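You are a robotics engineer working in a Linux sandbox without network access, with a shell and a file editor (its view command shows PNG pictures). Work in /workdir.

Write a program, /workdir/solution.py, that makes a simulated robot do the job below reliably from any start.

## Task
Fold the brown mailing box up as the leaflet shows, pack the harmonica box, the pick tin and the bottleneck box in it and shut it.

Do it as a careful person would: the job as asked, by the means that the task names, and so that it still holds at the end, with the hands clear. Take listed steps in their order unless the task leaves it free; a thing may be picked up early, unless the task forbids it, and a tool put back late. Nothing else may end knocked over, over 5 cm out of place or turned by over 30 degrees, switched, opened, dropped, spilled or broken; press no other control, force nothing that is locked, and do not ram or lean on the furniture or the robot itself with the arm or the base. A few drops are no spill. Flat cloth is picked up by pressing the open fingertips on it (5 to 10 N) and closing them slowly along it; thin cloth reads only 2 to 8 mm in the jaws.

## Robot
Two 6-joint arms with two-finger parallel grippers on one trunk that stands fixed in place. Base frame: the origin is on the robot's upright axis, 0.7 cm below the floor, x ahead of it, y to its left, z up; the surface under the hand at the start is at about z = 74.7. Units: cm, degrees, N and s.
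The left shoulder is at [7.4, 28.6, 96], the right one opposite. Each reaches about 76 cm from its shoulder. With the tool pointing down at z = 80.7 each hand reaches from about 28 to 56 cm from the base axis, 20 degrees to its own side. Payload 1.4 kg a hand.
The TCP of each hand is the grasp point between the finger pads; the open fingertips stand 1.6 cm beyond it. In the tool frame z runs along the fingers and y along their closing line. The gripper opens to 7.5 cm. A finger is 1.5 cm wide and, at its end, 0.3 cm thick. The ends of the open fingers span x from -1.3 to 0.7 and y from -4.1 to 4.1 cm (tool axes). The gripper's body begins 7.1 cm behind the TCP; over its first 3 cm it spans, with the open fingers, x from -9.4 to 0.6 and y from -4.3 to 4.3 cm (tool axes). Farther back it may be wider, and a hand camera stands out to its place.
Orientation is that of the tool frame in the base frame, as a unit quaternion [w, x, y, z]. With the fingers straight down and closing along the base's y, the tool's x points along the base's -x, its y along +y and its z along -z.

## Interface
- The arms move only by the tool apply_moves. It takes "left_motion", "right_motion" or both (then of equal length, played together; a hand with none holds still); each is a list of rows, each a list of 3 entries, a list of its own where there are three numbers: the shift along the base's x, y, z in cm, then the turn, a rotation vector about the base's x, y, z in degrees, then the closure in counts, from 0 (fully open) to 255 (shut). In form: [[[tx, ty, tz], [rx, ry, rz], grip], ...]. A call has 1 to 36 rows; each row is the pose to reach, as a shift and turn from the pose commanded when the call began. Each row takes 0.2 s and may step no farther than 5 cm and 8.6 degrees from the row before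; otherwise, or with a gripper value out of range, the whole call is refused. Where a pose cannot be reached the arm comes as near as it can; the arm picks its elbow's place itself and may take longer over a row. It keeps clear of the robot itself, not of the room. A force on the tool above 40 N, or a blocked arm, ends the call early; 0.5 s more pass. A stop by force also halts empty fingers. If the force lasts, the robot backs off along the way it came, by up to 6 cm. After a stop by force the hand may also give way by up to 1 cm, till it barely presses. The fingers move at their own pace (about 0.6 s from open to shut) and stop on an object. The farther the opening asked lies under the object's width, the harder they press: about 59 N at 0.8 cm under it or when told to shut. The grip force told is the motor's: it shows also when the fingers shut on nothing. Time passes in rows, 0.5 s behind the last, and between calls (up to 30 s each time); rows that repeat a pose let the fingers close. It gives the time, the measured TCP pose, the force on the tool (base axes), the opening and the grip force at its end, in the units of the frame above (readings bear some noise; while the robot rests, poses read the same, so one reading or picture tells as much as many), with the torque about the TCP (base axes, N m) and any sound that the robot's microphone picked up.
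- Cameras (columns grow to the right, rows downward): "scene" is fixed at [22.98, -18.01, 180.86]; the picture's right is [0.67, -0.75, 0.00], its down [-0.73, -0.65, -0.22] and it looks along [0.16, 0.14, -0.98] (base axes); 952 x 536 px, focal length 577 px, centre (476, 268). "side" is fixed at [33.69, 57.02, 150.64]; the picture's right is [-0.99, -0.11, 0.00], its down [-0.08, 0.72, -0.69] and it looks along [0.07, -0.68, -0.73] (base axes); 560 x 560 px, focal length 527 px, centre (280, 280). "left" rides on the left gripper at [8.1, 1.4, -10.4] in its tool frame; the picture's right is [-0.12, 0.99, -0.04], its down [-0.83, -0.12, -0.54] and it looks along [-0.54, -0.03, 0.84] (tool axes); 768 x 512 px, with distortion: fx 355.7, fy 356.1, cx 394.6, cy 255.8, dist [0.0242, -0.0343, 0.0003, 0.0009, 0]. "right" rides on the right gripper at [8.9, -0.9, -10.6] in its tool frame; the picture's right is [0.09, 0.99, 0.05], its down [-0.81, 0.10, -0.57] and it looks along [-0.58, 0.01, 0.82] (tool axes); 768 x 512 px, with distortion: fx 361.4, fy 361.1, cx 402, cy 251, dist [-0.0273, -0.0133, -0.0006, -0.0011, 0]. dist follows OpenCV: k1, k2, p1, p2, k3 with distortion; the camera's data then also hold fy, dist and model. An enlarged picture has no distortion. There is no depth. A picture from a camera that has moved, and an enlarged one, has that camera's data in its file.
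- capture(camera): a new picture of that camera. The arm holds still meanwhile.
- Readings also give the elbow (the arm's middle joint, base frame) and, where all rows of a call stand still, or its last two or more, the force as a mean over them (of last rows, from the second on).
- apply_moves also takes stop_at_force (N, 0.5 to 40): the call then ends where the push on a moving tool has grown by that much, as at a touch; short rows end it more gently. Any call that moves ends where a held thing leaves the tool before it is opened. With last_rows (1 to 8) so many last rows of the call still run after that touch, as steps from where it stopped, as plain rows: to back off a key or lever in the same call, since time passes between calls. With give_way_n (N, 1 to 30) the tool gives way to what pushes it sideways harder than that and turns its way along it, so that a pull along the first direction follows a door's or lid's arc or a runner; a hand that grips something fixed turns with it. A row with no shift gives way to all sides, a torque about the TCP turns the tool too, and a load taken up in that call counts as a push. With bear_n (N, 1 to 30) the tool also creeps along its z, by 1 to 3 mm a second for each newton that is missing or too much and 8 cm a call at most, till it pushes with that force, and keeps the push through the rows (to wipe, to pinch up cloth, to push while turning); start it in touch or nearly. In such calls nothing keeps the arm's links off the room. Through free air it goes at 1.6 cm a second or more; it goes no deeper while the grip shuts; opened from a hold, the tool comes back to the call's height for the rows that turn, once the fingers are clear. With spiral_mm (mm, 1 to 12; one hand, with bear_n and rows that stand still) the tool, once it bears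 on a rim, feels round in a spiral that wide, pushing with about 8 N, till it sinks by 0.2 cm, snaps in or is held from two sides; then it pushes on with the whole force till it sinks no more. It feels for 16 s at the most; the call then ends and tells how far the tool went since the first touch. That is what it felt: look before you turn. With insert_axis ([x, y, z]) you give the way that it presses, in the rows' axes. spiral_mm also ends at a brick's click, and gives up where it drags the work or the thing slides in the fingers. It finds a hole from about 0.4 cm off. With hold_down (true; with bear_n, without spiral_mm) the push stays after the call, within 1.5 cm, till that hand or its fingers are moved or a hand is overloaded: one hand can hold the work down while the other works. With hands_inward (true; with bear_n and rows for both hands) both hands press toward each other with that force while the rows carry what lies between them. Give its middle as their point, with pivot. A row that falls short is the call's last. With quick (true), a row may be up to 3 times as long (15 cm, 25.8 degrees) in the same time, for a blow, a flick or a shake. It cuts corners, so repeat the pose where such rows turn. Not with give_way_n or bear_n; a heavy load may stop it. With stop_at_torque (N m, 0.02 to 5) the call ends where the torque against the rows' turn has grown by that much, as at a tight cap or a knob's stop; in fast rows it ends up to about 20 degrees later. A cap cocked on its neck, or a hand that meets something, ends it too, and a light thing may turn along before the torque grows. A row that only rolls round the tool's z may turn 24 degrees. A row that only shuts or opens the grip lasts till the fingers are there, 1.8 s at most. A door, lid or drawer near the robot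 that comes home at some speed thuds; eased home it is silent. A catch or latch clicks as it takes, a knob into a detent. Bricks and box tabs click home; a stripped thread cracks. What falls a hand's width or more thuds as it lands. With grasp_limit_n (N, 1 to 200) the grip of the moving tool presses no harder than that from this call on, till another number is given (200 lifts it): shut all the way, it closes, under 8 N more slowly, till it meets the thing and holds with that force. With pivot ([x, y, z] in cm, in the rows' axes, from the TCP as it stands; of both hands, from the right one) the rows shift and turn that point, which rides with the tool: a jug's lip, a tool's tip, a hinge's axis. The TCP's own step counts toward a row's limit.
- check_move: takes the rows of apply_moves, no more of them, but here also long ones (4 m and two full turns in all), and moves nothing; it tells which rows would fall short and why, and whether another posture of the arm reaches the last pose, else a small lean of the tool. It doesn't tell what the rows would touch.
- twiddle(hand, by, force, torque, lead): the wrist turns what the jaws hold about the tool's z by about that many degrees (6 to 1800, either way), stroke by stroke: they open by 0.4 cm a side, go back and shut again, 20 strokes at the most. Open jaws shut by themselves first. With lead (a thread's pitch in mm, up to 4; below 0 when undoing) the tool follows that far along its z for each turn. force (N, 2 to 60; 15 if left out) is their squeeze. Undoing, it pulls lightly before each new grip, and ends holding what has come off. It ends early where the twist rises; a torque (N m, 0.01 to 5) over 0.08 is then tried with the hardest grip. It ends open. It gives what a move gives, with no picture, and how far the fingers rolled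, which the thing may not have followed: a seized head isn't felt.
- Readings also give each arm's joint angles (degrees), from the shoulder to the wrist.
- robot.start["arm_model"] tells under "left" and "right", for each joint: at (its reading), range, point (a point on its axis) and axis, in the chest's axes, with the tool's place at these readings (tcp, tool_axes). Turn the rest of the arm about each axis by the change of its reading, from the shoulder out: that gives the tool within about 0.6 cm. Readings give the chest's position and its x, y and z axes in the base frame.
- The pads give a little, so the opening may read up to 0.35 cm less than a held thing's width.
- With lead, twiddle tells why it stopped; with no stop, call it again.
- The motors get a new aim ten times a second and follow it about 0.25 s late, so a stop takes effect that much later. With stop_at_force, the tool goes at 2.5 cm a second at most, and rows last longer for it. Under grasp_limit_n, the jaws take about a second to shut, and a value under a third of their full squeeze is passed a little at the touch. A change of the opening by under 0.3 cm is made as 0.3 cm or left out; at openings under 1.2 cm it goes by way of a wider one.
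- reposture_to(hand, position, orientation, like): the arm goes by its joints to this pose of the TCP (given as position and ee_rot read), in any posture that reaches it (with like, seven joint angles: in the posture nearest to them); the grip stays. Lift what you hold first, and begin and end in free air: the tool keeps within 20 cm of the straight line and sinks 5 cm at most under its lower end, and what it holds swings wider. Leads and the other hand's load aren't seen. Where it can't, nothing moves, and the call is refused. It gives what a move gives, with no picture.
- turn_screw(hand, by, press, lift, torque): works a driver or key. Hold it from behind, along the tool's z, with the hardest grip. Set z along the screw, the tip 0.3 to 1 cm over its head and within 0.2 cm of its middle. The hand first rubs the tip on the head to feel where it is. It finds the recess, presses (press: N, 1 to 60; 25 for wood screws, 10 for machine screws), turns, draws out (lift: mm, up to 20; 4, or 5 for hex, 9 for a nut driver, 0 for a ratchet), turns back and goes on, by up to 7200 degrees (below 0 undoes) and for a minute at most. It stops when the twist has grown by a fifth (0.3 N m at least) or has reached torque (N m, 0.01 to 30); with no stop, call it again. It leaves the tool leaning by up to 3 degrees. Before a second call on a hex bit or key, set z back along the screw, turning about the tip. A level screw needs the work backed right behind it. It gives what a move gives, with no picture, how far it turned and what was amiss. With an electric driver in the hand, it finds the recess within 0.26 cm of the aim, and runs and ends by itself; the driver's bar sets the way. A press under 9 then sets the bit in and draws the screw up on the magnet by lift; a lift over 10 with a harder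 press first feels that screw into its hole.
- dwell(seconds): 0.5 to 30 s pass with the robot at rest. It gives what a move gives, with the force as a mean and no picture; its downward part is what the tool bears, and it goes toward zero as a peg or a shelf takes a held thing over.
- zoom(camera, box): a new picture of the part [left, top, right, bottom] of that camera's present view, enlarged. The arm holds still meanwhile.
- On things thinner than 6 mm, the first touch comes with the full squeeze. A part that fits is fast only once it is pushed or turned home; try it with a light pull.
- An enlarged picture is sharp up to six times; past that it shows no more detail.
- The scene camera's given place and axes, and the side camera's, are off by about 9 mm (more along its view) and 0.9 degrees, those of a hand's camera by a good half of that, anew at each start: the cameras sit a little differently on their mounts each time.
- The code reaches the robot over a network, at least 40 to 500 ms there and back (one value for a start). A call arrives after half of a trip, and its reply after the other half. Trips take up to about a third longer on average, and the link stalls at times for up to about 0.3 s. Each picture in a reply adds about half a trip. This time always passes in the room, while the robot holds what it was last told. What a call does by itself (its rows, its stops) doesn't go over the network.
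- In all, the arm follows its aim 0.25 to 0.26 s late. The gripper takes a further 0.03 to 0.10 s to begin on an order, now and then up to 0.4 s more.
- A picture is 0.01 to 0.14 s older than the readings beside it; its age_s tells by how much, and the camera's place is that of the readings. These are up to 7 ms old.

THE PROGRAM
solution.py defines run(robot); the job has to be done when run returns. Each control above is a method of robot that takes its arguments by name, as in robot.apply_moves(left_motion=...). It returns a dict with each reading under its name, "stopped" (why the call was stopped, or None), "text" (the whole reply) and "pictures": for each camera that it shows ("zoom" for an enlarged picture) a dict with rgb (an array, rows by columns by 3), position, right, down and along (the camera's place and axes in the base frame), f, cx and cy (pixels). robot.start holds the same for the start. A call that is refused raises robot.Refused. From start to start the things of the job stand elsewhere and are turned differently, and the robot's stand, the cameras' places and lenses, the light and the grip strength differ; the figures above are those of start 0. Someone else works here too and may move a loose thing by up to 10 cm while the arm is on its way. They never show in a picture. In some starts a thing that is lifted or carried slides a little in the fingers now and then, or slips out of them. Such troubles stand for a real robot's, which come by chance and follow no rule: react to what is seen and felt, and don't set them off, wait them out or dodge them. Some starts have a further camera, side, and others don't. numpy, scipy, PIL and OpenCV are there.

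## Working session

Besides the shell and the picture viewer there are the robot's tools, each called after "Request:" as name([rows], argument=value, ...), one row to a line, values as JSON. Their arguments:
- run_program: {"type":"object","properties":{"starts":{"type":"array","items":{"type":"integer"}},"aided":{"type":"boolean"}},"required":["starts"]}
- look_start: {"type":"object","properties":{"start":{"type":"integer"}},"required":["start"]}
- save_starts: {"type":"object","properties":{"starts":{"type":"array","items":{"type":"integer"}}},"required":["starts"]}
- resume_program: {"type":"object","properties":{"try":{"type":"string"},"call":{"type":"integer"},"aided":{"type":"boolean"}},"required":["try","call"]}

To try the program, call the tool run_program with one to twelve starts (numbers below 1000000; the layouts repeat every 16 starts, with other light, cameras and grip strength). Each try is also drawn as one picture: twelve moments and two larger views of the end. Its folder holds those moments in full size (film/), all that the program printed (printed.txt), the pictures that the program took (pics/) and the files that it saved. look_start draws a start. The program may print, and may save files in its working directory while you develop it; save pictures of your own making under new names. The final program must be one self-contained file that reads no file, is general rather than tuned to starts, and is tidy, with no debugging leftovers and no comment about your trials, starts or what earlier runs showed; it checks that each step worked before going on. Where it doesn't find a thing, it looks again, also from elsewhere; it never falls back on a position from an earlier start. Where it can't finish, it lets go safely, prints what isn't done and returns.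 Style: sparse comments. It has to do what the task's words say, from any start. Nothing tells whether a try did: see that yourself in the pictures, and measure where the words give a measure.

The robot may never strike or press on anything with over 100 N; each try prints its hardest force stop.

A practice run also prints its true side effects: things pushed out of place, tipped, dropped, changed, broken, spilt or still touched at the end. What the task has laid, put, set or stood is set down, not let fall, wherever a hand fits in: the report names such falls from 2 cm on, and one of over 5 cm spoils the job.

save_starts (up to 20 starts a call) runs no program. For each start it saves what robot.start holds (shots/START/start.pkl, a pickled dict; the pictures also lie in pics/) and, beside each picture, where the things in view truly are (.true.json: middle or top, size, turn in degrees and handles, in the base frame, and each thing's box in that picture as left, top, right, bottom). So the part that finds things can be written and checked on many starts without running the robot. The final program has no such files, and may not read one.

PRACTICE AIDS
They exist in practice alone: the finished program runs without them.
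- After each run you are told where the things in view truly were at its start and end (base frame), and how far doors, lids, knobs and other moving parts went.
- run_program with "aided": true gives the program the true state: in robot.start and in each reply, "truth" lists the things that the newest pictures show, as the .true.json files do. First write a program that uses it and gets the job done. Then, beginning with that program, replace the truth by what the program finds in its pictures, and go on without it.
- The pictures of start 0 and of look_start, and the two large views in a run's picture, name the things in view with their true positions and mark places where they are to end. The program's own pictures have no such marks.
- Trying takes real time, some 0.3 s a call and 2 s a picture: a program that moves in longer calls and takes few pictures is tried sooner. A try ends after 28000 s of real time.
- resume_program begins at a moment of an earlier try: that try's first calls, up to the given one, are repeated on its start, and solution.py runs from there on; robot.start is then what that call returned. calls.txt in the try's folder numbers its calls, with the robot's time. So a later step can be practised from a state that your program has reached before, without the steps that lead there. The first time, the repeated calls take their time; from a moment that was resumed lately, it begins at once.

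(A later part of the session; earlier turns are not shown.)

```bash
cd /workdir && cat src/find.py src/pack.py
```

```text
# ---------------------------------------------------------------- finding things

def level_grid(xs, ys, cell):
    return np.stack(np.meshgrid(np.arange(*xs, cell), np.arange(*ys, cell), 0, indexing='ij'), -1)[:, :, 0]


CELL = 0.4
GRID, PATCH = level_grid((0, 96), (-70, 70), CELL), level_grid((-10, 10), (-10, 10), 0.1)


def from_above(view, grid):
    """The view's tones at the grid's points, and which of them it shows."""
    uv = view.project(grid)
    return view.sample(view.tones, uv), view.shows(uv)


def morphed(image, how, cells):
    return cv2.morphologyEx(np.float32(image), how, cv2.getStructuringElement(cv2.MORPH_ELLIPSE, (2 * cells + 1,) * 2))


def blobs(mask, least):
    """A mask's connected parts, the largest first."""
    _, labels, stats, _ = cv2.connectedComponentsWithStats(np.uint8(mask))
    areas = stats[:, cv2.CC_STAT_AREA]
    return [labels == i for i in np.argsort(-areas) if i and areas[i] >= least]


def like_wood(tones, shows):
    """Where the picture is bright and warm, as the table and the card are."""
    return shows & (tones[..., 0] > np.percentile(tones[shows, 0], 70) - 0.7) & (tones[..., 1] + tones[..., 2] > 0.3)


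def border(points, count):
    """Evenly spaced points round the convex hull of these, and the outward directions there."""
    hull = cv2.convexHull(np.float32(points[:, :2]))[:, 0]
    hull = np.vstack([hull, hull[:1]])
    ends = np.r_[0, np.cumsum(norm(np.diff(hull, axis=0), axis=1))]
    at = np.linspace(0, ends[-1], 2 * count + 1)[1::2]
    side = np.searchsorted(ends, at) - 1
    along = unit(hull[side + 1] - hull[side])
    return hull[side] + (at - ends[side])[:, None] * along, along[:, ::-1] * [1, -1]


def search(view, z, shapes, within):
    """For each shape, given as border points and directions: how well the edges match it at best, and after which shift."""
    tones, shows = from_above(view, GRID + z * EZ)
    down, across = np.gradient(tones, axis=(0, 1))
    edges = ((down + 1j * across) ** 2).sum(-1)
    edges *= shows * morphed(like_wood(tones, shows), cv2.MORPH_DILATE, 2) / (cv2.dilate(np.abs(edges), np.ones((5, 5))) + 0.025 ** 2)
    waves = np.stack(np.meshgrid(*map(np.fft.fftfreq, shows.shape), indexing='ij'), -1)
    edges = fft2(edges) * (np.exp(-40 * dot(waves, waves)) - np.exp(-300 * dot(waves, waves)))
    shifts = waves.reshape(-1, 2) * shows.shape * CELL
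    for P, along in shapes:
        here, on = (view.on_level(view.project(Q), z) for Q in (P, P + 0.1 * along))
        template, way = np.zeros(shows.shape, complex), (on - here) @ [10, 10j, 0]
        np.add.at(template, tuple((np.rint((here - GRID[0, 0]) / CELL).astype(int)[:, :2] % shows.shape).T), way ** 2 / (abs(way) + 0.01))
        match = ifft2(edges * fft2(template).conj()).real.ravel() * (norm(shifts, axis=1) < within)
        yield match.max(), shifts[match.argmax()]


class Item:
    """A thing told by its colour. `T` is at the middle of its foot, with x along it."""

    def __init__(self, name, size, colour):
        self.name, self.size, self.colour, self.round = name, V(*size), np.float32([0, *colour]), size[0] == size[1]
        ring = heading(np.arange(0, 360, 30)).T if self.round else itertools.product((-1, 1), repeat=2)
        self.corners = np.array([(x / 2, y / 2, z) for x, y in ring for z in (0, 1)]) * size
        self.T = self.prism = None

    @property
    def place(self):
        return self.T[:3, 3]

    def lay(self, T):
        self.T, self.prism = T, Prism(moved(T, self.corners), T[2, 3] + self.size[2])

    def match(self, view, near, grid, odds=0):
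        """How well the colour falls off all round the outline (1: everywhere) at the best pose on the grid, and that pose."""
        level, cell = near[2] + 0.6 * self.size[2], norm(grid[0, 1] - grid[0, 0])
        tones, shows = from_above(view, grid * [1, 1, 0] + level * EZ)
        likeness = np.where(shows, cv2.GaussianBlur(tones @ self.colour, (0, 0), 0.2 / cell), np.nan)
        best = -np.inf, None
        for yaw in [0] if self.round else np.arange(0, 180, 22.5 * cell):
            outline = view.on_level(view.project(moved(lying(*near, yaw), self.corners)), level)
            P, out = border(outline - near, 32)
            inner, outer = ([np.roll(likeness, -k, (0, 1)) for k in np.rint((P + d * out) / cell).astype(int)] for d in (-0.45, 0.45))
            falls = np.tanh(np.subtract(inner, outer) / 0.35)
            scores = cv2.GaussianBlur(np.nansum(falls, 0) / np.maximum(np.isfinite(falls).sum(0), 24), (0, 0), 0.2 / cell)
            i = np.unravel_index(np.argmax(scores + odds), scores.shape)
            best = max(best, ((scores + odds)[i], lying(*grid[i][:2], near[2], yaw)), key=lambda found: found[0])
        return best


VANTAGES = ((0.3, 0, 12), (0.3, 60, 9), (0.7, -50, 7))


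class Finder(Planner):
    def __init__(self, robot):
        super().__init__(robot)
        self.board = Item('board', (23.6, 13.6, 0.9), (-0.8, -0.8))
        self.items = [Item('harmonica box', (11, 3.45, 2.5), (-0.3, -1)), Item('pick tin', (5.25, 5.25, 2.2), (1, -0.3)),
                      Item('bottleneck box', (7.2, 3, 3), (-0.6, 1))]
        self.table, self.clutter = None, []
        for key, value, doubt in (('x', 38, 20), ('y', 10, 20), ('z', 74.2, 1.2)):
            self.belief.expect(key, value, doubt)

    @property
    def things(self):
        return {**dict(enumerate(self.clutter)), **{item.name: item.prism for item in self.items + [self.board] if item.prism}}

    def survey(self):
        """Finds the blank, learns the arms' and cameras' errors from it, and maps what else is on the table."""
        for arm in self.arms:
            self.park(arm)
        overview = self.view('scene')
        self.find_blank()
        self.map_table(overview)
        for arm in (self.right, self.left):
            for vantage, opening in enumerate((FULL_OPENING, 0, 0)):
                self.overlook(arm, self.box.at(0, 3, 0), vantage, opening)
                if vantage < 2:
                    self.sight_fingers(arm)
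                if self.look([arm.name]) < 0.45:
                    self.review(arm)
            self.park(arm)
        self.look(self.fixed)
        self.map_table(overview)
        for item in self.items:
            self.find(item)
        self.find_board(overview)

    def overlook(self, arm, point, vantage, opening=None):
        """Brings a hand's camera over a point, or as near as is easy."""
        slant, roll, height = VANTAGES[vantage]
        out = unit((point - V(6, 30 * arm.side, 0)) * [1, 1, 0])
        shifts = np.array(block(range(-24, 13, 2), range(-20, 21, 4), range(0, 21, 4)))
        poses = pose(point + height * EZ + shifts, np.tile(frame(slant * out - EZ, rot(EZ, roll) @ -out), (len(shifts), 1, 1)))
        hand = hand_at(arm, poses, FULL_OPENING)
        scores = np.min([2 * arm.ease(poses), room(hand, self.box) / 3, self.clear_of_things(hand) / 3], 0)
        self.travel(arm, poses[np.argmax(np.minimum(scores, 1) - norm(shifts, axis=1) / 100)], opening)

    def whereabouts(self, camera, turns, within, doubt):
        """Guesses at where the box lies from a wide search, the best first."""
        view, box = self.view(camera), self.box
        shapes = [box.but({'yaw': box['yaw'] + turn}).edges(view.p, True)[1:3] for turn in turns]
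        scores, shifts = map(np.array, zip(*search(view, box['z'], shapes, within)))
        peaks = (scores >= np.roll(scores, 1)) & (scores >= np.roll(scores, -1))
        return [{key: (box[key] + change, doubt) for key, change in zip(('x', 'y', 'yaw'), (*shifts[i], turns[i]))}
                for i in np.argsort(-scores) if peaks[i]]

    def find_blank(self):
        for arm in (None, *self.arms):
            if arm:
                self.overlook(arm, V(34, 10 * arm.side, self.box['z'] + 12), 0)
            cameras = [arm.name] if arm else self.fixed
            guesses = [(-rank, guess) for camera in cameras
                       for rank, guess in enumerate(self.whereabouts(camera, range(-180, 180, 3), 30, 2.5)[:6])]
            if self.look(cameras, guesses) > 0.5:
                return
        raise Trouble('the blank is not to be seen')

    def review(self, arm, expected=(), slid=0.7):
        """Looks what a stroke has done: it may have fallen short, and the box may have been moved."""
        box, expected = self.box, dict(expected)
        self.belief.loosen(['x', 'y'], slid)
        self.belief.loosen(['yaw'], 3 * slid)
        self.belief.loosen([key for key in KEYS[4:] if abs(box[key]) > 5], 1.5)
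        outcomes = [(odds, {name: (box[name] + share * (angle - box[name]), 6) for name, angle in expected.items()})
                    for share, odds in ((1, 0), (0.7, -3), (0.35, -3), (0, -2))[:4 if expected else 1]]
        elsewhere = self.whereabouts('scene', range(-36, 37, 3), 14, 1.5)[:2]
        guesses = outcomes + [(odds - 6, {**guess, **place}) for odds, guess in outcomes for place in elsewhere]
        return self.look([*self.fixed, arm.name], guesses)

    def map_table(self, view):
        box = self.box
        view.place(view.terms @ self.belief.x)
        tones, shows = from_above(view, GRID + box['z'] * EZ)
        wood = blobs(morphed(like_wood(tones, shows), cv2.MORPH_OPEN, 3), 0)[0]
        wood &= np.min(list(box.distances(GRID + box['z'] * EZ).values()), 0) > 1
        self.table = Prism(GRID[wood], box['z'], 0.6)
        darker = (tones < np.median(tones[wood], 0) - V(0.35, 0.2, 0)).all(-1)
        self.clutter = [Prism(GRID[part], box['z'] + 12, 1) for part in blobs(morphed(shows & darker, cv2.MORPH_OPEN, 3), 500)
                        if np.mean(self.table.beside(GRID[part]) < 0) > 0.4]

    def find_board(self, view):
        middle = np.median([item.place for item in self.items], 0)
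        self.board.lay(self.board.match(view, V(*middle[:2], self.box['z']), GRID, -norm((GRID - middle)[..., :2], axis=-1) / 40)[1])

    def odds(self):
        """Nought on the grid where a thing can lie, and far less elsewhere."""
        return -9.0 * np.any([GRID[..., 0] < 18] + [prism.beside(GRID) < 1 for prism in self.clutter], 0)

    def ground(self, point):
        """The point of the box's floor, the board or the table at that place."""
        box = self.box
        inside = PANELS['floor'].beside(inv(box.T) @ V(*point, 1)) < 0
        on_board = not self.board.prism or self.board.prism.beside(point) < 0
        return V(*point[:2], box['z'] + (2 * HALF_CARD if inside else self.board.size[2] * on_board))

    def spot(self, item, near, cameras):
        """Looks for a thing, most of all near that place, and tells whether it was seen."""
        found = []
        for camera in cameras:
            view = self.view(camera, *((near, 70) if camera in self.fixed else ()))
            away = norm((GRID - near)[..., :2], axis=-1)
            place = self.ground(item.match(view, self.ground(near), GRID, self.odds() - away / 100)[1][:3, 3])
            score, T = item.match(view, place, PATCH + place)
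            found += [(score + 0.2 * (camera not in self.fixed) - norm(place - near) / 100, T)] if score > 0.58 else []
        if found:
            item.lay(max(found, key=lambda pair: pair[0])[1])
        return bool(found)

    def find(self, item, arm=None):
        """Looks for a thing from where the cameras are, and then from elsewhere."""
        near = next((other.place for other in [item] + self.items if other.T is not None), V(58, -10, self.box['z']))
        if self.spot(item, near, [*self.fixed, *([arm.name] if arm else [])]):
            return
        for vantage, point in itertools.product(range(3), (near, self.box.at(0, 0, 3))):
            arm = self.left if point[1] > 0 else self.right
            self.park(self.other(arm))
            self.overlook(arm, point, vantage)
            if self.spot(item, point, [*self.fixed, arm.name]):
                return
        raise Trouble('the %s is not to be seen' % item.name)


# ---------------------------------------------------------------- packing

SLOTS = {'harmonica box': (0, 4.2, [0]), 'pick tin': (-3.8, -2.2, range(0, 180, 30)), 'bottleneck box': (3.5, -2.9, (70, 90, 110))}
GENTLE = 9
FLIP, HERE = turned(EX, 180), np.eye(4)


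def item_grips(item):
    if item.round:
        ways = list(itertools.product([0], range(0, 360, 15), (0, 15, 30, 40, 46, 51), [0]))
    else:
        ways = list(itertools.product(V(-0.2, 0, 0.2) * item.size[0], (0, 180), range(-20, 51, 10), (-12, 0, 12)))
    return (np.array([shifted(x, 0, -1.4 - abs(tilt) / 150) @ turned(EZ, yaw) @ lean(aside) @ turned(-EY, tilt) @ shifted(z=1)
                      for x, yaw, tilt, aside in ways]),
            np.array([abs(x) / 12 + abs(tilt) / 200 + abs(aside) / 70 for x, _, tilt, aside in ways]))


def drawing_grips(item):
    ways = list(itertools.product([0] if item.round else V(-0.3, 0, 0.3) * item.size[0], range(0, 360, 20), (0, 25, 45, 57), (-100, 0, 100)))
    return (np.array([shifted(x, 0, -item.size[2]) @ turned(EZ, yaw) @ turned(-EY, tilt) @ turned(EZ, roll) for x, yaw, tilt, roll in ways]),
            np.array([tilt / 300 for _, _, tilt, _ in ways]))


class Packer(Folder):
    mirrors = list(itertools.product((1, -1), repeat=2))

    def in_box(self, item):
        return inv(self.box.T) @ item.T

    def packed(self, item):
        return item.prism and np.abs(moved(self.in_box(item), item.corners)[:, :2]).max() < 7.3

    def plan_packing(self, item):
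        """The best way to take a thing, with the stroke that sets it down in that same grip, or None."""
        def stroke(T, opening, back_off):
            return Stroke(T @ FLIP, [Stage(shifted(z=-7.5), opening), Stage(HERE, opening)], ways, [item.name, 'board', 'floor'], back_off)
        ways, (x, y, yaws), width = item_grips(item), SLOTS[item.name], item.size[1]
        takes = [(stroke(self.in_box(item), min(width + play, FULL_OPENING), 3), cost) for play, cost in ((3.2, 0), (1.8, 0.3))]
        puts = [(stroke(lying(mx * x, my * y, 2 * HALF_CARD, yaw + flip), width + 1.2, 0), (mx, my))
                for mx, my in self.mirrors for yaw in yaws for flip in (0, 180)]
        plans = []
        for arm in self.arms:
            put_scores = np.array([self.scores(arm, put, self.box) for put, _ in puts])
            for take, cost in takes:
                scores = np.minimum(self.scores(arm, take, self.box), put_scores.max(0))
                i = np.argmax(scores - take.costs - (scores < FAIR))
                plans.append((Option(scores[i], take.costs[i] + cost, take, arm, take.grips[i], None), *puts[put_scores[:, i].argmax()]))
        return max((plan for plan in plans if plan[0].score >= FAIR), key=lambda plan: plan[0].score - plan[0].cost, default=None)

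    def approach(self, item, option):
        """Brings the hand over a thing and looks whether it still lies there."""
        work, was = Work(self, option.stroke, option.arm, option.grip), item.T
        work.arrive()
        self.park(self.other(work.arm))
        if not self.spot(item, item.place, [work.arm.name, 'scene']):
            self.find(item)
            raise Mishap('the %s has moved' % item.name)
        turn = 0 if item.round else wrap(between(was, item.T)[2], 180)
        if norm((item.T - was)[:3, 3]) > 2 or abs(turn) > 12:
            raise Mishap('the %s has moved' % item.name)
        item.lay(pose(item.place, rot(EZ, turn) @ was[:3, :3]))
        work.stroke.base = self.in_box(item) @ FLIP
        work.go(shifted(z=-3.5))
        self.home_in(work.arm, work.at(shifted(z=-3.5)))
        return work

    def pack(self, item, option, put, mirror):
        work = self.approach(item, option)
        arm, above = work.arm, put.stages[0].T
        work.go(HERE, step=1)
        work.go(None, 0, grasp_limit_n=GENTLE, rest=5)
        work.go(above, step=1.5)
        if arm.opening > 1.5:
            item.prism, load = None, moved(inv(work.grip) @ FLIP, item.corners)
            work = Work(self, put, arm, work.grip)
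            self.travel(arm, work.before, 0, (load, np.zeros(len(load))))
            self.review(arm, slid=0.2)
        if arm.opening > 1.5:
            work.go(above)
            self.home_in(arm, work.before)
            work.move([(shifted(z=-1),), (HERE, None, work.push(0, -3))], step=1, rest=2)
            work.go(None, arm.opening + 1.3, NO_PUSH, rest=2)
            work.go(above, step=1.5)
            item.lay(work.base @ FLIP)
            self.mirrors = [m for m in self.mirrors if np.allclose(V(*m) * SLOTS[item.name][:2], V(*mirror) * SLOTS[item.name][:2])]
            self.review(arm, slid=0.3)
        self.find(item, arm)

    def draw(self, item):
        """Fingertips on its top draw a thing that can't be taken where it lies: from the box's wall, or toward the robot."""
        ways, strokes = drawing_grips(item), []
        for arm in self.arms:
            inside = PANELS['floor'].beside(self.in_box(item)[:3, 3]) < 0
            way = unit(((self.box.at(0, 0, 0) if inside else V(6, 30 * arm.side, 0)) - item.place) * [1, 1, 0]) @ (item.T @ FLIP)[:3, :3]
            stages = [Stage(T, 0) for T in (shifted(z=-6), HERE, shifted(*way * (2 if inside else 5)))]
            strokes += [Stroke(self.in_box(item) @ FLIP, stages, (ways[0], ways[1] - ways[0][:, :3, 3] @ way / 10 - np.abs(ways[0][:, 0, 3]) / 20), [item.name], 3)]
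            strokes[-1].only = arm
        option = self.choose(strokes, self.box)
        if option.arm is None:
            raise Trouble('no hand reaches the %s' % item.name)
        work = self.approach(item, option)
        end = work.stroke.stages[-1].T
        work.move([(HERE,), (None, None, work.push(0, -5)), (end,)], step=0.7, rest=2)
        work.go(shifted(z=-8) @ end, None, NO_PUSH)
        item.lay(work.base @ end @ FLIP)
        self.find(item, work.arm)

    def pack_next(self):
        left = [item for item in self.items if not self.packed(item)]
        for item in left:
            if not item.prism:
                self.find(item)
        for item in left:
            plan = self.plan_packing(item)
            if plan:
                return self.pack(item, *plan)
        self.draw(min(left, key=lambda item: item.place[0]))


# ---------------------------------------------------------------- the job

class Job(Packer):
    def until(self, done, act, tries=3):
        for _ in range(tries):
            if done():
                break
            try:
                act()
            except Mishap:
                self.recover()
        return done()

    def bend(self, name, wanted, least, act, tries=3):
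        """Works on a crease till it stays at the wanted angle, or at the least that will do."""
        if not self.until(lambda: self.box[name] >= wanted, act, tries) and self.box[name] < least:
            raise Trouble('the %s stays at %d degrees' % (name, self.box[name]))

    def let_go(self, arm):
        if not arm.holding and min(room(hand_at(arm, arm.pose, arm.opening), self.box), self.clear_of_things(hand_at(arm, arm.pose, arm.opening))) < 1:
            self.go(arm, None, None, NO_PUSH)
            self.go(arm, None, min(arm.opening + 2, FULL_OPENING), rest=2)
            self.go(arm, arm.aim @ shifted(z=-5), step=1.5)

    def recover(self):
        for arm in self.arms:
            self.let_go(arm)
        self.belief.loosen(NAMES[1:], 3)
        self.review(min(self.arms, key=lambda arm: norm(arm.tip - self.box.at(0, 0, 0))), slid=1.5)

    def raise_flap(self, name, lean_to, bend_to, wanted, least):
        def act():
            if self.box[name] < BROKEN:
                self.break_crease(name)
            elif self.box[name] < RAISED:
                self.stand_up(name, lean_to)
            else:
                self.overbend(name, bend_to)
        self.bend(name, wanted, least, act, 7)

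    def fold_sides(self):
        for name in sorted(('side+', 'side-'), key=lambda name: abs((self.box.T @ self.box.crease(name))[0, 3] - 40)):
            self.raise_flap(name, 125, 145, 74, 68)

    def fold_ears(self):
        for side in '+-':
            self.bend('front ear' + side, 70, 65, lambda: self.fold_ear('front ear' + side, 132))
        for side in '+-':
            self.bend('back ear' + side, 84, 76, lambda: self.fold_ear('back ear' + side, 152))

    def fold_front(self):
        self.bend('front', 15, 10, self.lift_front)
        if not self.until(lambda: self.locked, self.roll_front):
            raise Trouble('the tabs have not clicked')

    def fold_back(self):
        self.bend('back', 12, 9, self.lift_back)
        self.bend('back', 30, 20, self.raise_back)

    def fold_wings(self):
        self.bend('tip', 40, 35, lambda: self.lay_lid(48))
        self.raise_flap('flap', 108, 108, 48, 42)
        for name in ('wing+', 'wing-'):
            self.raise_flap(name, 125, 160, 84, 80)
        self.lay_lid(0)
        self.release(self.holder)

    def pack_all(self):
        for arm in self.arms:
            self.park(arm)
        for item in self.items:
            self.find(item)
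        if not self.until(lambda: all(map(self.packed, self.items)), self.pack_next, 16):
            raise Trouble('the %s is not in the box' % next(item.name for item in self.items if not self.packed(item)))

    def shut_lid(self):
        if not self.until(lambda: self.box['back'] + self.box['lid'] > 176, self.shut):
            raise Trouble('the lid stays open')


def run(robot):
    job = Job(robot)
    todo = [('find the blank', job.survey), ('fold up the sides', job.fold_sides), ('fold in the ears', job.fold_ears),
            ('roll the front wall', job.fold_front), ('fold up the back wall', job.fold_back),
            ('fold the wings and the flap', job.fold_wings), ('pack the three things', job.pack_all), ('shut the lid', job.shut_lid)]
    try:
        while todo:
            todo[0][1]()
            todo.pop(0)
    except (Trouble, robot.Refused) as trouble:
        print('Not done: %s (%s).' % (', '.join(name for name, _ in todo), trouble))
    for arm in job.arms:
        job.park(arm)
```

```bash
cd /workdir && cat src/devrig.py dry.py mk.py ed.py; cat lg py
```

```text
import pickle, time, base64, zlib
np.set_printoptions(suppress=True, precision=2, linewidth=220)
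TR={'left side':'side-','right side':'side+','left front ear':'front ear-','right front ear':'front ear+','left back ear':'back ear-','right back ear':'back ear+','front wall':'front','wall top':'top','inner wall':'inner','back wall':'back','lid':'lid','left lid wing':'wing-','right lid wing':'wing+','lid flap':'flap'}
AB={'side-':'S-','side+':'S+','front ear-':'FE-','front ear+':'FE+','back ear-':'BE-','back ear+':'BE+','front':'F','top':'T','inner':'I','back':'B','lid':'L','wing-':'W-','wing+':'W+','flap':'FL'}
def truebox(T):
    b=T['base']; B=Box(x=b['centre'][0],y=b['centre'][1],z=(b['centre'][2]+sum(b['foot_top_z']))/3-0.15,yaw=b['yaw'])
    for k,v in TR.items():
        if k in T: B[v]=T[k]['now']
    if b['tilt']>6 and B['back']>6:
        t=B['tip']=b['tilt']; B['x'],B['y'],_=B.at(0,-9.15*(1-cosd(t)),0); B['z']-=9.15*sind(t)
    return B
def draw(view,box,col=(0,255,0),im=None,r=20):
    if im is None: im=view.rgb[:,:,::-1].copy()
    k,P,*_=box.edges(view.p); UV=view.project(P)
    for kk,uv,ok in zip(k,UV,view.shows(UV)):
        if ok: cv2.circle(im,(int(uv[0]*16),int(uv[1]*16)),r,col if not EDGE_CREASE[kk] else (255,128,0),-1,cv2.LINE_AA,4)
    return im
SAVED=STAGE=UNTIL=None; NOSIDE=False; VERBOSE=()
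STAGES=['survey','fold_sides','fold_ears','fold_front','fold_back','fold_wings','pack_all','shut_lid']
import io,traceback
Plain=Job
class Job(Plain):
    verbose=False
    def __init__(self, robot):
        self.truth={}; self.n=0; self.shots=[]; self.t=0; self.tag=''; self.fresh=set(); self.chosen=''
        self.robot=robot
        if not SAVED: super().__init__(robot)
        else:
            class U(pickle.Unpickler):
                def persistent_load(s,k): return self if k=='self' else globals()[k]
            self.__dict__.update(U(io.BytesIO(zlib.decompress(base64.b64decode(SAVED)))).load())
            for a in self.arms: a.error=self.belief.x[self.belief.part[a.name+' arm']]
        if NOSIDE: self.fixed.pop('side',None)
        self.note(robot.start)
    def mark(self,name):
        self.call('dwell',seconds=0.5)
        for v in self.fixed.values(): v.rgb=v.tones=v.free=None
        class P(pickle.Pickler):
            def persistent_id(s,o): return 'self' if o is self else o.__name__ if isinstance(o,type) and globals().get(o.__name__) is o and o.__module__==__name__ else None
        f=io.BytesIO(); P(f).dump({k:v for k,v in self.__dict__.items() if k not in('robot','shots','views','reply')})
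        open('mark_%s.txt'%name,'w').write(base64.b64encode(zlib.compress(f.getvalue())).decode())
        self.log('MARK',name,self.n,'t=%.0f'%self.t)
    def log(self,*a):
        with open('log.txt','a') as f: print(*a,file=f)
    def note(self,r):
        self.t=r.get('t',self.t); self.reply=r
        for t in r.get('truth') or []:
            k=t['name'].replace('brown mailing box','').strip() or 'base'; self.truth[k]=t; self.fresh.add(TR.get(k,k))
    def call(self,control,**kw):
        self.n+=1
        if control=='apply_moves': self.fresh=set()
        r=super().call(control,**kw); self.note(r)
        if control not in('zoom','capture','check_move'):
            extra=[l for l in r['text'].split('\n') if not re.match(r'(None|stops so|t:|left_|right_|chest|left joints|right joints)',l)]
            if extra: self.log('   !! [%d]'%self.n,self.tag,re.sub(r'\(the readings.*|out of reach, app.*?can:','',' / '.join(extra)))
        return r
    def play(self,arm,rows,options,*a):
        ok=super().play(arm,rows,options,*a); r=self.reply
        with open('moves.pkl','ab') as f: pickle.dump(dict(n=self.n,ok=ok,side=arm.side,sent=arm.sent,rows=rows,read=arm.reading,F=r[arm.name+'_contact_force'],Fm=arm.force,M=r[arm.name+'_moment'],tag=self.tag,w=arm.opening),f)
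        with open('long.txt','a') as f: print(self.state(),file=f)
        if self.tag.split(' ')[0] in VERBOSE and not self.__dict__.get('travelling'): self.snap()
        return ok
    def travel(self,*a,**k):
        self.travelling=True
        try: super().travel(*a,**k)
        finally: self.travelling=False
    def view(self,camera,*a):
        v=super().view(camera,*a); v.n,v.cam=self.n,camera; self.__dict__.setdefault('views',[]).append(v); del self.views[:-6]
        return v
    def keep(self,view,im=None):
        cv2.imwrite('v%04d.jpg'%view.n,view.rgb[:,:,::-1] if im is None else im,[1,85])
        self.shots.append(dict(n=view.n,cam=view.cam,tag=self.tag))
        pickle.dump(self.shots,open('shots.pkl','wb'))
    def packview(self,v):
        return dict(view={a:b for a,b in v.__dict__.items() if a not in('rgb','tones','free')},rgb=cv2.imencode('.jpg',v.rgb,[1,97,cv2.IMWRITE_JPEG_SAMPLING_FACTOR,0x111111])[1],free=cv2.imencode('.png',v.free)[1])
    def look(self,cameras,*a):
        before=(self.belief.x.copy(),self.belief.C.copy())
        s=self.support=super().look(cameras,*a); vs=self.views[-len(cameras):]
        for v in vs: self.keep(v,draw(v,self.box))
        pickle.dump(dict(views=[self.packview(v) for v in vs],before=before,truth=self.truth,fresh=self.fresh,a=a,tag=self.tag),open('f%04d.pkl'%self.n,'wb'))
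        if s<0.5: self.log('   [%d] %s %s %.2f'%(self.n,self.tag,list(cameras),s))
        return s
    def spot(self,item,near,cameras):
        ok=super().spot(item,near,cameras); vs=self.views[-len(cameras):]; t=self.truth.get(item.name)
        for v in vs:
            im=v.rgb[:,:,::-1].copy()
            if ok: cv2.polylines(im,[cv2.convexHull(np.int32(v.project(moved(item.T,item.corners))))],True,(0,255,0),1)
            self.keep(v,im)
        pickle.dump(dict(views=[self.packview(v) for v in vs],near=near,item=item.name,truth=self.truth,x=self.belief.x),open('i%04d.pkl'%self.n,'wb'))
        self.log('   [%d] spot %s %s'%(self.n,item.name[:4],'+'.join(c[:2] for c in cameras)),'LOST' if not ok else item.place.round(1),*([] if not(ok and t) else ['err',(item.place-V(*t['centre'][:2],t['foot_top_z'][0])).round(1),'' if item.round else '%+.0f'%wrap(atand(item.T[1,0],item.T[0,0])-t['yaw'],180),'TILT%d'%t['tilt'] if t['tilt']>3 else '']))
        return ok
    def snap(self,size=44,at=(0,3,3)):
        self.keep(self.view('side' if 'side' in self.fixed else 'scene',min((a.tip for a in self.arms if not a.holding and not (a.push==HOLD).all()),key=lambda p:norm(p-self.box.at(0,5,0))),30))
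    def review(self,*a,**k):
        r=super().review(*a,**k); self.log(self.state(True)); return r
    def set_hands(self,o):
        if o.score<0.5: self.log('   set %s %.2f'%(self.tag,o.score),o.arm and o.arm.name)
        return super().set_hands(o)
    def recover(self):
        self.log('   MISHAP',self.tag,sys.exc_info()[1]); super().recover()
    def state(self,review=False):
        b=self.box; f=lambda v,d:'['+' '.join('%.*f'%(d,x) for x in v)+']'
        T=truebox(self.truth) if 'base' in self.truth else b; key='was%d'%review
        was=self.__dict__.get(key,Box()); self.__dict__[key]=dict(T)
        d=[wrap(b[k]-T[k]) for k in STATE[:4]]; s=''
        if max(abs(wrap(T[k]-was[k])) for k in STATE)>1: s+='box %.1f %.1f %.0f '%(T['x'],T['y'],T['yaw'])+('tilt%d '%self.truth['base']['tilt'] if 'base' in self.truth and self.truth['base']['tilt'] else '')
        if (np.abs(d)>[.5,.5,.35,2]).any(): s+='ERR(%+.1f %+.1f %+.1f %+.0f) '%tuple(d)
        wrong=lambda k: review and k in self.fresh and abs(b[k]-T[k])>5 and k not in('top','inner')
        s+=' '.join('%s=%.0f%s'%(AB[k],T[k],'(%.0f)'%b[k] if wrong(k) else '') for k in AB if abs(T[k]-was[k])>1.5 or wrong(k))
        if not review: s+=''.join(' | %s%s F%s w%.1f'%(a.name[0].upper(),f((inv(b.T)@a.pose)[:3,3],1),f(a.force@b.T[:3,:3],0),a.opening) for a in self.arms if a.tip[2]<b['z']+20 and not (a.push==HOLD).all())
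        return '[%d] %s: %s'%(self.n,self.tag,s)
import sys
def tagged(name):
    def f(self,*a,**k):
        if name in STAGES and not (STAGES.index(STAGE) if STAGE else -1)<STAGES.index(name)<=(STAGES.index(UNTIL) if UNTIL else 9): return
        old=self.tag; self.tag=' '.join([name]+[AB.get(v,v) if isinstance(v,str) else v.name[:4] if isinstance(v,Item) else '%.0f,%.0f,%.0f'%(v['x'],v['y'],v['yaw']) for v in a[:1] if isinstance(v,(str,Item,Box))])
        try: r=getattr(Plain,name)(self,*a,**k)
        except Exception as e:
            if name in STAGES: self.log('TROUBLE',self.tag,repr(e),*([] if isinstance(e,Trouble) else traceback.format_exc().split('\n')[-7:-2]))
            raise
        if name in STAGES: self.mark(name)
        self.tag=old; return r
    setattr(Job,name,f)
for _n in STAGES+'break_crease stand_up overbend carry fold_ear lift_front roll_front lift_back raise_back lay_lid shut pack draw'.split(): tagged(_n)
def why(g,st,box=None):
    box=box or g.box
    for arm in [a for a in g.arms if not a.holding and st.only in (None,a)]:
        P=box.T@st.poses; E=arm.ease(P)
        R=np.array([room(hand_at(arm,st.poses[:,i],s.opening),box.but(s.angles),s.floor,st.held) for i,s in enumerate(st.stages[:1]+st.stages)]).T+0.5
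        C=np.array([g.clear_of_things(hand_at(arm,P[:,i],s.opening),st.held) for i,s in enumerate(st.stages[:1]+st.stages)]).T/1.5
        i=np.argmax(np.min([E,R,C],0).min(1))
        g.log('  why',arm.name,'x%.0f t%.0f'%(st.grips[i][0,3],atand(st.grips[i][0,2],st.grips[i][2,2])),'ease',E[i].round(1),'room',R[i].round(1),'things',C[i].round(1),'q',Posture(arm.side,P[i,np.argmin(E[i])]).q.round())
"""Kinematic dry run on a layout: no pictures, strokes do what is expected. 100*k+layout jitters the layout."""
import sys,os,pickle,json,glob,types
from dev import *
os.makedirs('/workdir/tmp/dry',exist_ok=True); os.chdir('/workdir/tmp/dry')
class Fake:
    Refused=OSError
    def __init__(s,k):
        s.seed=k//100; k%=100
        s.start=pickle.load(open(f'/workdir/shots/{k}/start.pkl','rb')); s.k=k
        s.start['truth']=[t for f in glob.glob(f'/workdir/shots/{k}/**/*.true.json',recursive=True) for t in json.load(open(f))['things']]
class Dry(Job):
    rows=0; loud=False
    def log(s,*a): print(*a,end='\n' if s.loud or 'why' in a[0] else '; ')
    def call(s,*a,**k): return {'text':'','stopped':None}
    def play(s,arm,rows,options):
        prev=arm.sent
        for T,_,push in rows:
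            P=Posture(arm.side,T).pushing(push); d=between(prev@pose(-TIP),P@pose(-TIP)); prev=P; s.rows+=1
            if norm(d[3:])>5 or norm(d[:3])>8.6: s.log('LONG ROW',s.tag,d)
            if arm.ease(P)<-0.3: s.log('TIGHT',s.tag,'%.2f'%arm.ease(P),Posture(arm.side,P).q.round()); break
        arm.wanted,arm.wanted_opening,arm.push=rows[-1]; arm.reading=arm.wanted; arm.sent=Posture(arm.side,arm.wanted).pushing(arm.push); s.rows+=4
        arm.opening=max(arm.wanted_opening,s.width if s.tag.startswith('pack ') else 0.3)
        return True
    def survey(s):
        T=truebox(s.truth)
        for k in STATE[:4]: s.belief.expect(k,T[k],0.1)
        v=s.placed(s.fixed['scene'],'scene'); s.belief.weigh([v],[(0,{})]); s.map_table(v)
        for it in s.items: t=s.truth[it.name]; it.lay(lying(*t['centre'][:2],t['foot_top_z'][0],t['yaw']))
        s.find_board(v); mid=np.mean([it.place for it in s.items],0); d=(mid-s.board.place)*[1,1,0]
        if norm(d)>3.5: s.log('BOARD OFF',d)
        if s.robot.seed:
            r=np.random.default_rng(s.robot.seed*100+s.robot.k); a=r.uniform(-12,12); M=lying(r.uniform(-3,3),r.uniform(-8,8),0,0)@lying(35,0,0,a)@shifted(-35)
            for it in s.items+[s.board]: it.lay(M@it.T@turned(EZ,r.uniform(0,180)*(it.name[:3]=='bot')))
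            for p in s.clutter+[s.table]: p.normals=p.normals@M[:2,:2].T; p.offsets=p.offsets+p.normals@M[:2,3]
            s.belief.x[:2]=(M@s.box.T)[:2,3]; s.belief.x[3]+=a
        s.log('at %.0f,%.0f,%.0f'%tuple(s.belief.x[[0,1,3]]))
        for a in s.arms: s.park(a)
    def look(s,*a,**k): return 1
    def spot(s,item,*a,**k):
        item.lay(pose(s.ground(item.place),item.T[:3,:3])); return True
    def mark(s,name): pass
    def seat_tabs(s,w): w.go(spot(-0.33,1.7),1,NO_PUSH); return True
    def review(s,arm,expected=(),*a,**k):
        for n,v in dict(expected).items(): s.belief.expect(n,v-(8 if s.tag.startswith('stand') else 5 if s.tag.startswith('overbend S') else 0),1)
        return 1
    def carry(s,goal):
        h=s.holder; tag=s.tag; super().carry(goal); s.log('%s->%.0f,%.0f,%.0f%s'%(tag,s.box['x'],s.box['y'],s.box['yaw'],'H'*bool(h)))
    def set_hands(s,o):
        if o.score<FAIR: s.log('LOW %s %.2f'%(s.tag,o.score))
        return Plain.set_hands(s,o)
    def begin(s,*strokes):
        try: return super().begin(*strokes)
        except Trouble as e:
            if s.loud:
                for st in strokes: why(s,st)
            raise
    def pack(s,item,o,*a):
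        s.width=item.size[1]; s.log('%s %s t%.0f %.2f'%(item.name[:4],o.arm.name[0],np.degrees(np.arccos(o.grip[2,2])),o.score)); super().pack(item,o,*a)
    def draw(s,item): s.log('DRAW '+item.name[:4]); super().draw(item)
if __name__=='__main__':
  for k in sys.argv[1:]:
    if k=='-v': Dry.loud=True; continue
    print('==',k,end=': '); g=Dry(Fake(int(k))); t=time.time()
    try:
        for n in STAGES: getattr(g,n)()
    except Trouble as e: pass
    print('t=%.0f cpu=%.0f'%(g.rows*.2,time.time()-t),flush=True)
import sys,glob,os,re,py_compile
args=sys.argv[1:]; mark=None
if '-m' in args:
    i=args.index('-m'); mark=args[i+1]; del args[i:i+2]
final='final' in args
s=''.join(open(f'/workdir/src/{p}.py').read() for p in ['base','model','arm','view','belief','rig','plan','find','job','pack']+['devrig']*(not final))
if mark:
    run,name=mark.split(':'); d=glob.glob(f'/workdir/runs/{run}*')[0]
    s+='SAVED=%r\nSTAGE=%r\n'%(open(f'{d}/mark_{name}.txt').read(),name)
    print(d,re.search(r'MARK %s (\d+)'%name,open(d+'/log.txt').read()).group(0))
for a in args*(not final): s+=open(a).read() if os.path.exists(a) else a+'\n'
open('/workdir/solution.py','w').write(s); py_compile.compile('/workdir/solution.py',doraise=True)
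import re
def sub(f,a,b):
    f='/workdir/'+f; s=open(f).read(); assert s.count(a)==1,(f,a,s.count(a)); open(f,'w').write(s.replace(a,b))
def method(f,text,after=None):
    """replace (or add) the def that text begins with"""
    f='/workdir/'+f; s=open(f).read(); text=text.strip('\n')+'\n'
    ind,name=re.match(r'( *)((?:def|class) \w+)\b',text).groups()
    def span(name):
        m=re.search(r'^%s%s\b'%(ind,name),s,re.M)
        if not m: return None
        e=re.compile(r'\n+(?= {0,%d}\S)|\n*\Z'%len(ind)).search(s,m.end())
        return m.start(),e.start()+1
    sp=span(name)
    if sp: s=s[:sp[0]]+text+s[sp[1]:]
    else:
        k=span('(?:def|class) '+after)[1] if after else len(s)
        s=s[:k]+('\n' if ind else '\n\n')+text+s[k:]
    open(f,'w').write(s)
def drop(f,name,ind='    '):
    f='/workdir/'+f; s=open(f).read()
    m=re.search(r'\n+%s(def|class) %s\b'%(ind,name),s); e=re.compile(r'\n+(?= {0,%d}\S)|\n*\Z'%len(ind)).search(s,m.end())
    open(f,'w').write(s[:m.start()]+s[e.start():])
#!/bin/bash
cd /workdir; if [ -n "$1" ]; then d=$(ls -d runs/$1* | head -1); else d=$(ls -dt runs/* | head -1); fi; echo $d; cut -c1-${2:-200} $d/log.txt
#!/bin/bash
cd /workdir; OMP_NUM_THREADS=1 OPENBLAS_NUM_THREADS=1 PYTHONPATH=/workdir:$PYTHONPATH python3 "$@"
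```

```bash
cd /workdir && python3 mk.py && wc -l solution.py
```

```text
2047 solution.py
```

Request:
run_program(starts=[7], aided=true)

```text
start 7: the program ran to its end; ended at 1127 s after 564 calls; force stops 0; side effects: none; picture: runs/080_start7/film.png
truly, at the start (base frame, cm): brown mailing box middle [36.7, 19.4, 73.7], turned 170.0 degrees; harmonica box middle [66.9, 11.5, 75.8], turned 157.0 degrees; brown mailing box inside top [36.7, 19.2, 73.9], turned 170.0 degrees; pick tin middle [66.4, 4.9, 75.6], turned 166.0 degrees; bottleneck box middle [61.2, -2.2, 76.0], turned 83.0 degrees; teal band t-shirt middle [32.4, -41.2, 76.7], its own corners (two of the hem, then the upper outer ends) [[24.5, -41.4, 73.7], [31.7, -40.8, 73.7], [37.0, -51.3, 73.7], [27.2, -33.4, 73.7]], the middle of its top edge [40.7, -43.8, 74.1], 20% lying open; brown mailing box right side middle [25.6, 21.2, 73.7], turned to 0.0 degrees (shut 90.0, open 0.0); brown mailing box front wall middle [38.7, 30.9, 73.7], turned to -0.0 degrees (shut 90.0, open 0.0); brown mailing box right front ear middle [27.6, 32.8, 73.7], turned to -0.0 degrees (shut 90.0, open 0.0); brown mailing box wall top middle [39.1, 33.8, 73.7], turned to -0.0 degrees (shut 90.0, open 0.0); brown mailing box inner wall middle [39.6, 36.6, 73.7], turned to 0.0 degrees (shut 90.0, open 0.0); brown mailing box back wall middle [34.7, 7.8, 73.7], turned to -0.0 degrees (shut 90.0, open 0.0); brown mailing box right back ear middle [23.7, 9.7, 73.7], turned to 0.0 degrees (shut 90.0, open 0.0); brown mailing box left side middle [47.8, 17.5, 73.7], turned to 0.0 degrees (shut 90.0, open 0.0); brown mailing box left front ear middle [49.7, 29.1, 73.7], turned to -0.0 degrees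 (shut 90.0, open 0.0); brown mailing box left back ear middle [45.8, 6.0, 73.7], turned to 0.0 degrees (shut 90.0, open 0.0)
truly, at the end (base frame, cm): brown mailing box middle [42.1, 11.6, 73.7], turned -178.0 degrees; harmonica box middle [42.1, 7.7, 75.2], turned -179.0 degrees; brown mailing box inside top [42.1, 11.4, 73.9], turned -178.0 degrees; pick tin middle [38.3, 13.7, 75.0], turned 109.0 degrees; bottleneck box middle [45.3, 14.6, 75.4], turned 93.0 degrees; teal band t-shirt middle [32.4, -41.2, 76.7], its own corners (two of the hem, then the upper outer ends) [[24.5, -41.4, 73.7], [31.7, -40.8, 73.7], [37.0, -51.3, 73.7], [27.2, -33.4, 73.7]], the middle of its top edge [40.7, -43.8, 74.1], 20% lying open
truly, parts that move: brown mailing box right side turns from 90 (shut) to 0 (open) degrees: 0 at the start, 0 to 135.4 on the way, 89.6 at the end; brown mailing box front wall turns from 90 (shut) to 0 (open) degrees: -0 at the start, -0 to 93.8 on the way, 89.6 at the end; brown mailing box right front ear turns from 90 (shut) to 0 (open) degrees: -0 at the start, -2.1 to 130.9 on the way, 89.6 at the end; brown mailing box wall top turns from 90 (shut) to 0 (open) degrees: -0 at the start, -0 to 88.1 on the way, 79 at the end; brown mailing box inner wall turns from 90 (shut) to 0 (open) degrees: 0 at the start, 0 to 107.5 on the way, 100.2 at the end; brown mailing box back wall turns from 90 (shut) to 0 (open) degrees: -0 at the start, -2.5 to 90.5 on the way, 87.7 at the end; brown mailing box right back ear turns from 90 (shut) to 0 (open) degrees: 0 at the start, -2 to 151.3 on the way, 89.8 at the end; brown mailing box left side turns from 90 (shut) to 0 (open) degrees: 0 at the start, 0 to 142.9 on the way, 89.6 at the end
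```

```bash
cd /workdir; ./lg 080 170; cat runs/080_start7/printed.txt | tail -5
```

```text
runs/080_start7
   [33] spot harm sc+si [56.7  1.  74.8] err [-10.2 -10.5   0.3] -69 
   [35] spot pick sc+si [66.1  4.8 74.8] err [-0.3 -0.1  0.3]  
   [37] spot bott sc+si [60.6 -2.4 74.8] err [-0.6 -0.2  0.3] +0 
MARK survey 38 t=68
[51] break_crease S-: box 35.9 19.4 171 S-=12
[65] stand_up S-: ERR(-0.5 +0.0 +0.3 -0) S-=66
[80] overbend S-: S-=85 FE-=-7(0) BE-=-7(0)
   set break_crease S+ 0.26 left
[93] break_crease S+: ERR(-0.6 +0.1 +0.2 -0) S+=14 FE-=-7(0) BE-=-7(0)
[104] carry 40,6,181: box 40.7 6.1 -179 ERR(-0.7 +0.2 +0.2 -1) FE-=-5(-0) BE-=-7(-0)
[119] stand_up S+: ERR(-0.8 +0.0 +0.2 -0) S+=65 FE-=-5(-0) BE-=-7(-0)
[134] overbend S+: ERR(-0.7 +0.1 +0.3 -0) S+=80 FE-=-5(-0) BE-=-7(-0)
MARK fold_sides 135 t=258
[151] fold_ear FE+: ERR(-0.7 +0.1 +0.3 -0) FE+=78 BE-=-7(-0)
[166] fold_ear FE-: ERR(-0.7 +0.1 +0.3 -0) FE-=78 BE-=-7(-0)
[183] fold_ear BE+: ERR(-0.7 -0.0 +0.3 -0) BE-=-7(-0) BE+=90
   [187] carry 36,6,181 ['left'] 0.49
[198] carry 36,6,181: box 37.1 6.4 -179 ERR(-0.7 +0.1 +0.3 -0) BE-=-7(-0)
[215] fold_ear BE-: ERR(-0.6 -0.0 +0.3 +0) BE-=90
MARK fold_ears 216 t=466
   [220] lift_front ['left'] 0.49
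[233] lift_front: ERR(-0.7 +0.0 +0.3 +0) S+=79 F=23
   !! [257] roll_front heard: click, click
[265] roll_front: ERR(-0.8 -0.0 +0.2 +0) S-=89 S+=89 FE-=90 FE+=90 F=90 T=80 I=99
MARK fold_front 266 t=569
   [270] lift_back ['left'] 0.37
[274] lift_back: ERR(-0.7 -0.0 +0.2 +0) FE+=90(84)
[284] lift_back: ERR(-0.7 +0.0 +0.1 -0) FE+=90(83) B=21
[289] carry 42,12,181: box 42.4 11.8 -180 ERR(-0.7 -0.0 +0.2 +0) FE+=90(83)
   set raise_back 0.32 right
[301] raise_back: ERR(-0.7 -0.1 +0.1 -0) FE+=90(83) B=37
MARK fold_back 302 t=654
[307] lay_lid: box 42.5 11.7 -180 tilt47 ERR(-0.7 -0.1 +0.1 +0) FE-=90(85) FE+=90(83) B=47
[320] break_crease FL: ERR(-0.8 -0.1 +0.2 +0) FE-=90(83) FE+=90(83) FL=19
[336] stand_up FL: ERR(-0.7 -0.1 +0.1 -0) FE-=90(83) FE+=90(84) FL=56
[348] break_crease W+: ERR(-0.7 -0.1 +0.2 -0) FE-=90(83) FE+=90(85)
[360] break_crease W+: ERR(-0.8 -0.1 +0.1 -0) FE-=90(83) FE+=90(85) W+=17
[376] stand_up W+: ERR(-0.8 -0.2 +0.1 -0) FE-=90(83) W+=65
[390] overbend W+: ERR(-0.8 -0.1 +0.1 -0) FE-=90(83) W+=92(87)
[402] break_crease W-: ERR(-0.8 -0.1 +0.1 -0) FE-=90(83) W-=16
[418] stand_up W-: ERR(-0.8 -0.1 +0.1 -0) FE-=90(83) W-=66
[433] overbend W-: ERR(-0.8 -0.1 +0.1 -0) FE-=90(83) W-=96 W+=92(86)
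[438] lay_lid: box 42.2 11.9 -179 ERR(-0.8 -0.1 +0.1 -0) L=-3 W+=92(85)
[444] fold_wings: ERR(-0.8 -0.1 +0.1 -0) W+=92(85)
MARK fold_wings 445 t=906
   [449] spot harm sc+si [66.1 11.4 74.6] err [-0.8 -0.1  0.1] +0 
   [451] spot pick sc+si [65.8  4.8 74.6] err [-0.6 -0.1  0.1]  
   [453] spot bott sc+si [60.3 -2.4 74.6] err [-0.9 -0.2  0.1] +0 
   [456] spot harm le+sc [65.8 11.2 74.6] err [-1.1 -0.3  0.1] +3 
[467] pack harm: ERR(-0.8 -0.1 +0.1 -0) B=18
[476] pack harm: ERR(-0.8 -0.1 +0.1 -0) FE+=90(85)
   [479] spot harm sc+si+le [41.7  7.7 74. ] err [-0.5 -0.2  0.1] +0 
   [482] spot pick le+sc [65.4  4.8 74.6] err [-1.  -0.1  0.1]  
[493] pack pick: ERR(-0.8 -0.1 +0.1 -0) FE+=90(83) W+=92(84)
[501] pack pick: ERR(-0.8 -0.1 +0.1 -0) FE+=90(83) W+=92(85)
   [504] spot pick sc+si+le [37.6 14.  74. ] err [-0.6  0.   0.1]  
   [508] spot bott ri+sc [60.4 -2.6 74.6] err [-0.8 -0.4  0.1] +0 
[519] pack bott: ERR(-0.8 -0.1 +0.1 -0) FE+=90(84)
[529] pack bott: ERR(-0.9 -0.1 +0.1 -0) 
   [532] spot bott sc+si+ri [44.5 15.4 74. ] err [-0.8  0.5  0.1] -1 
MARK pack_all 533 t=1052
[561] shut: ERR(-0.8 -0.8 +0.1 +0) B=88(93) L=94(89) W+=92(85) FL=85
MARK shut_lid 562 t=1118
```

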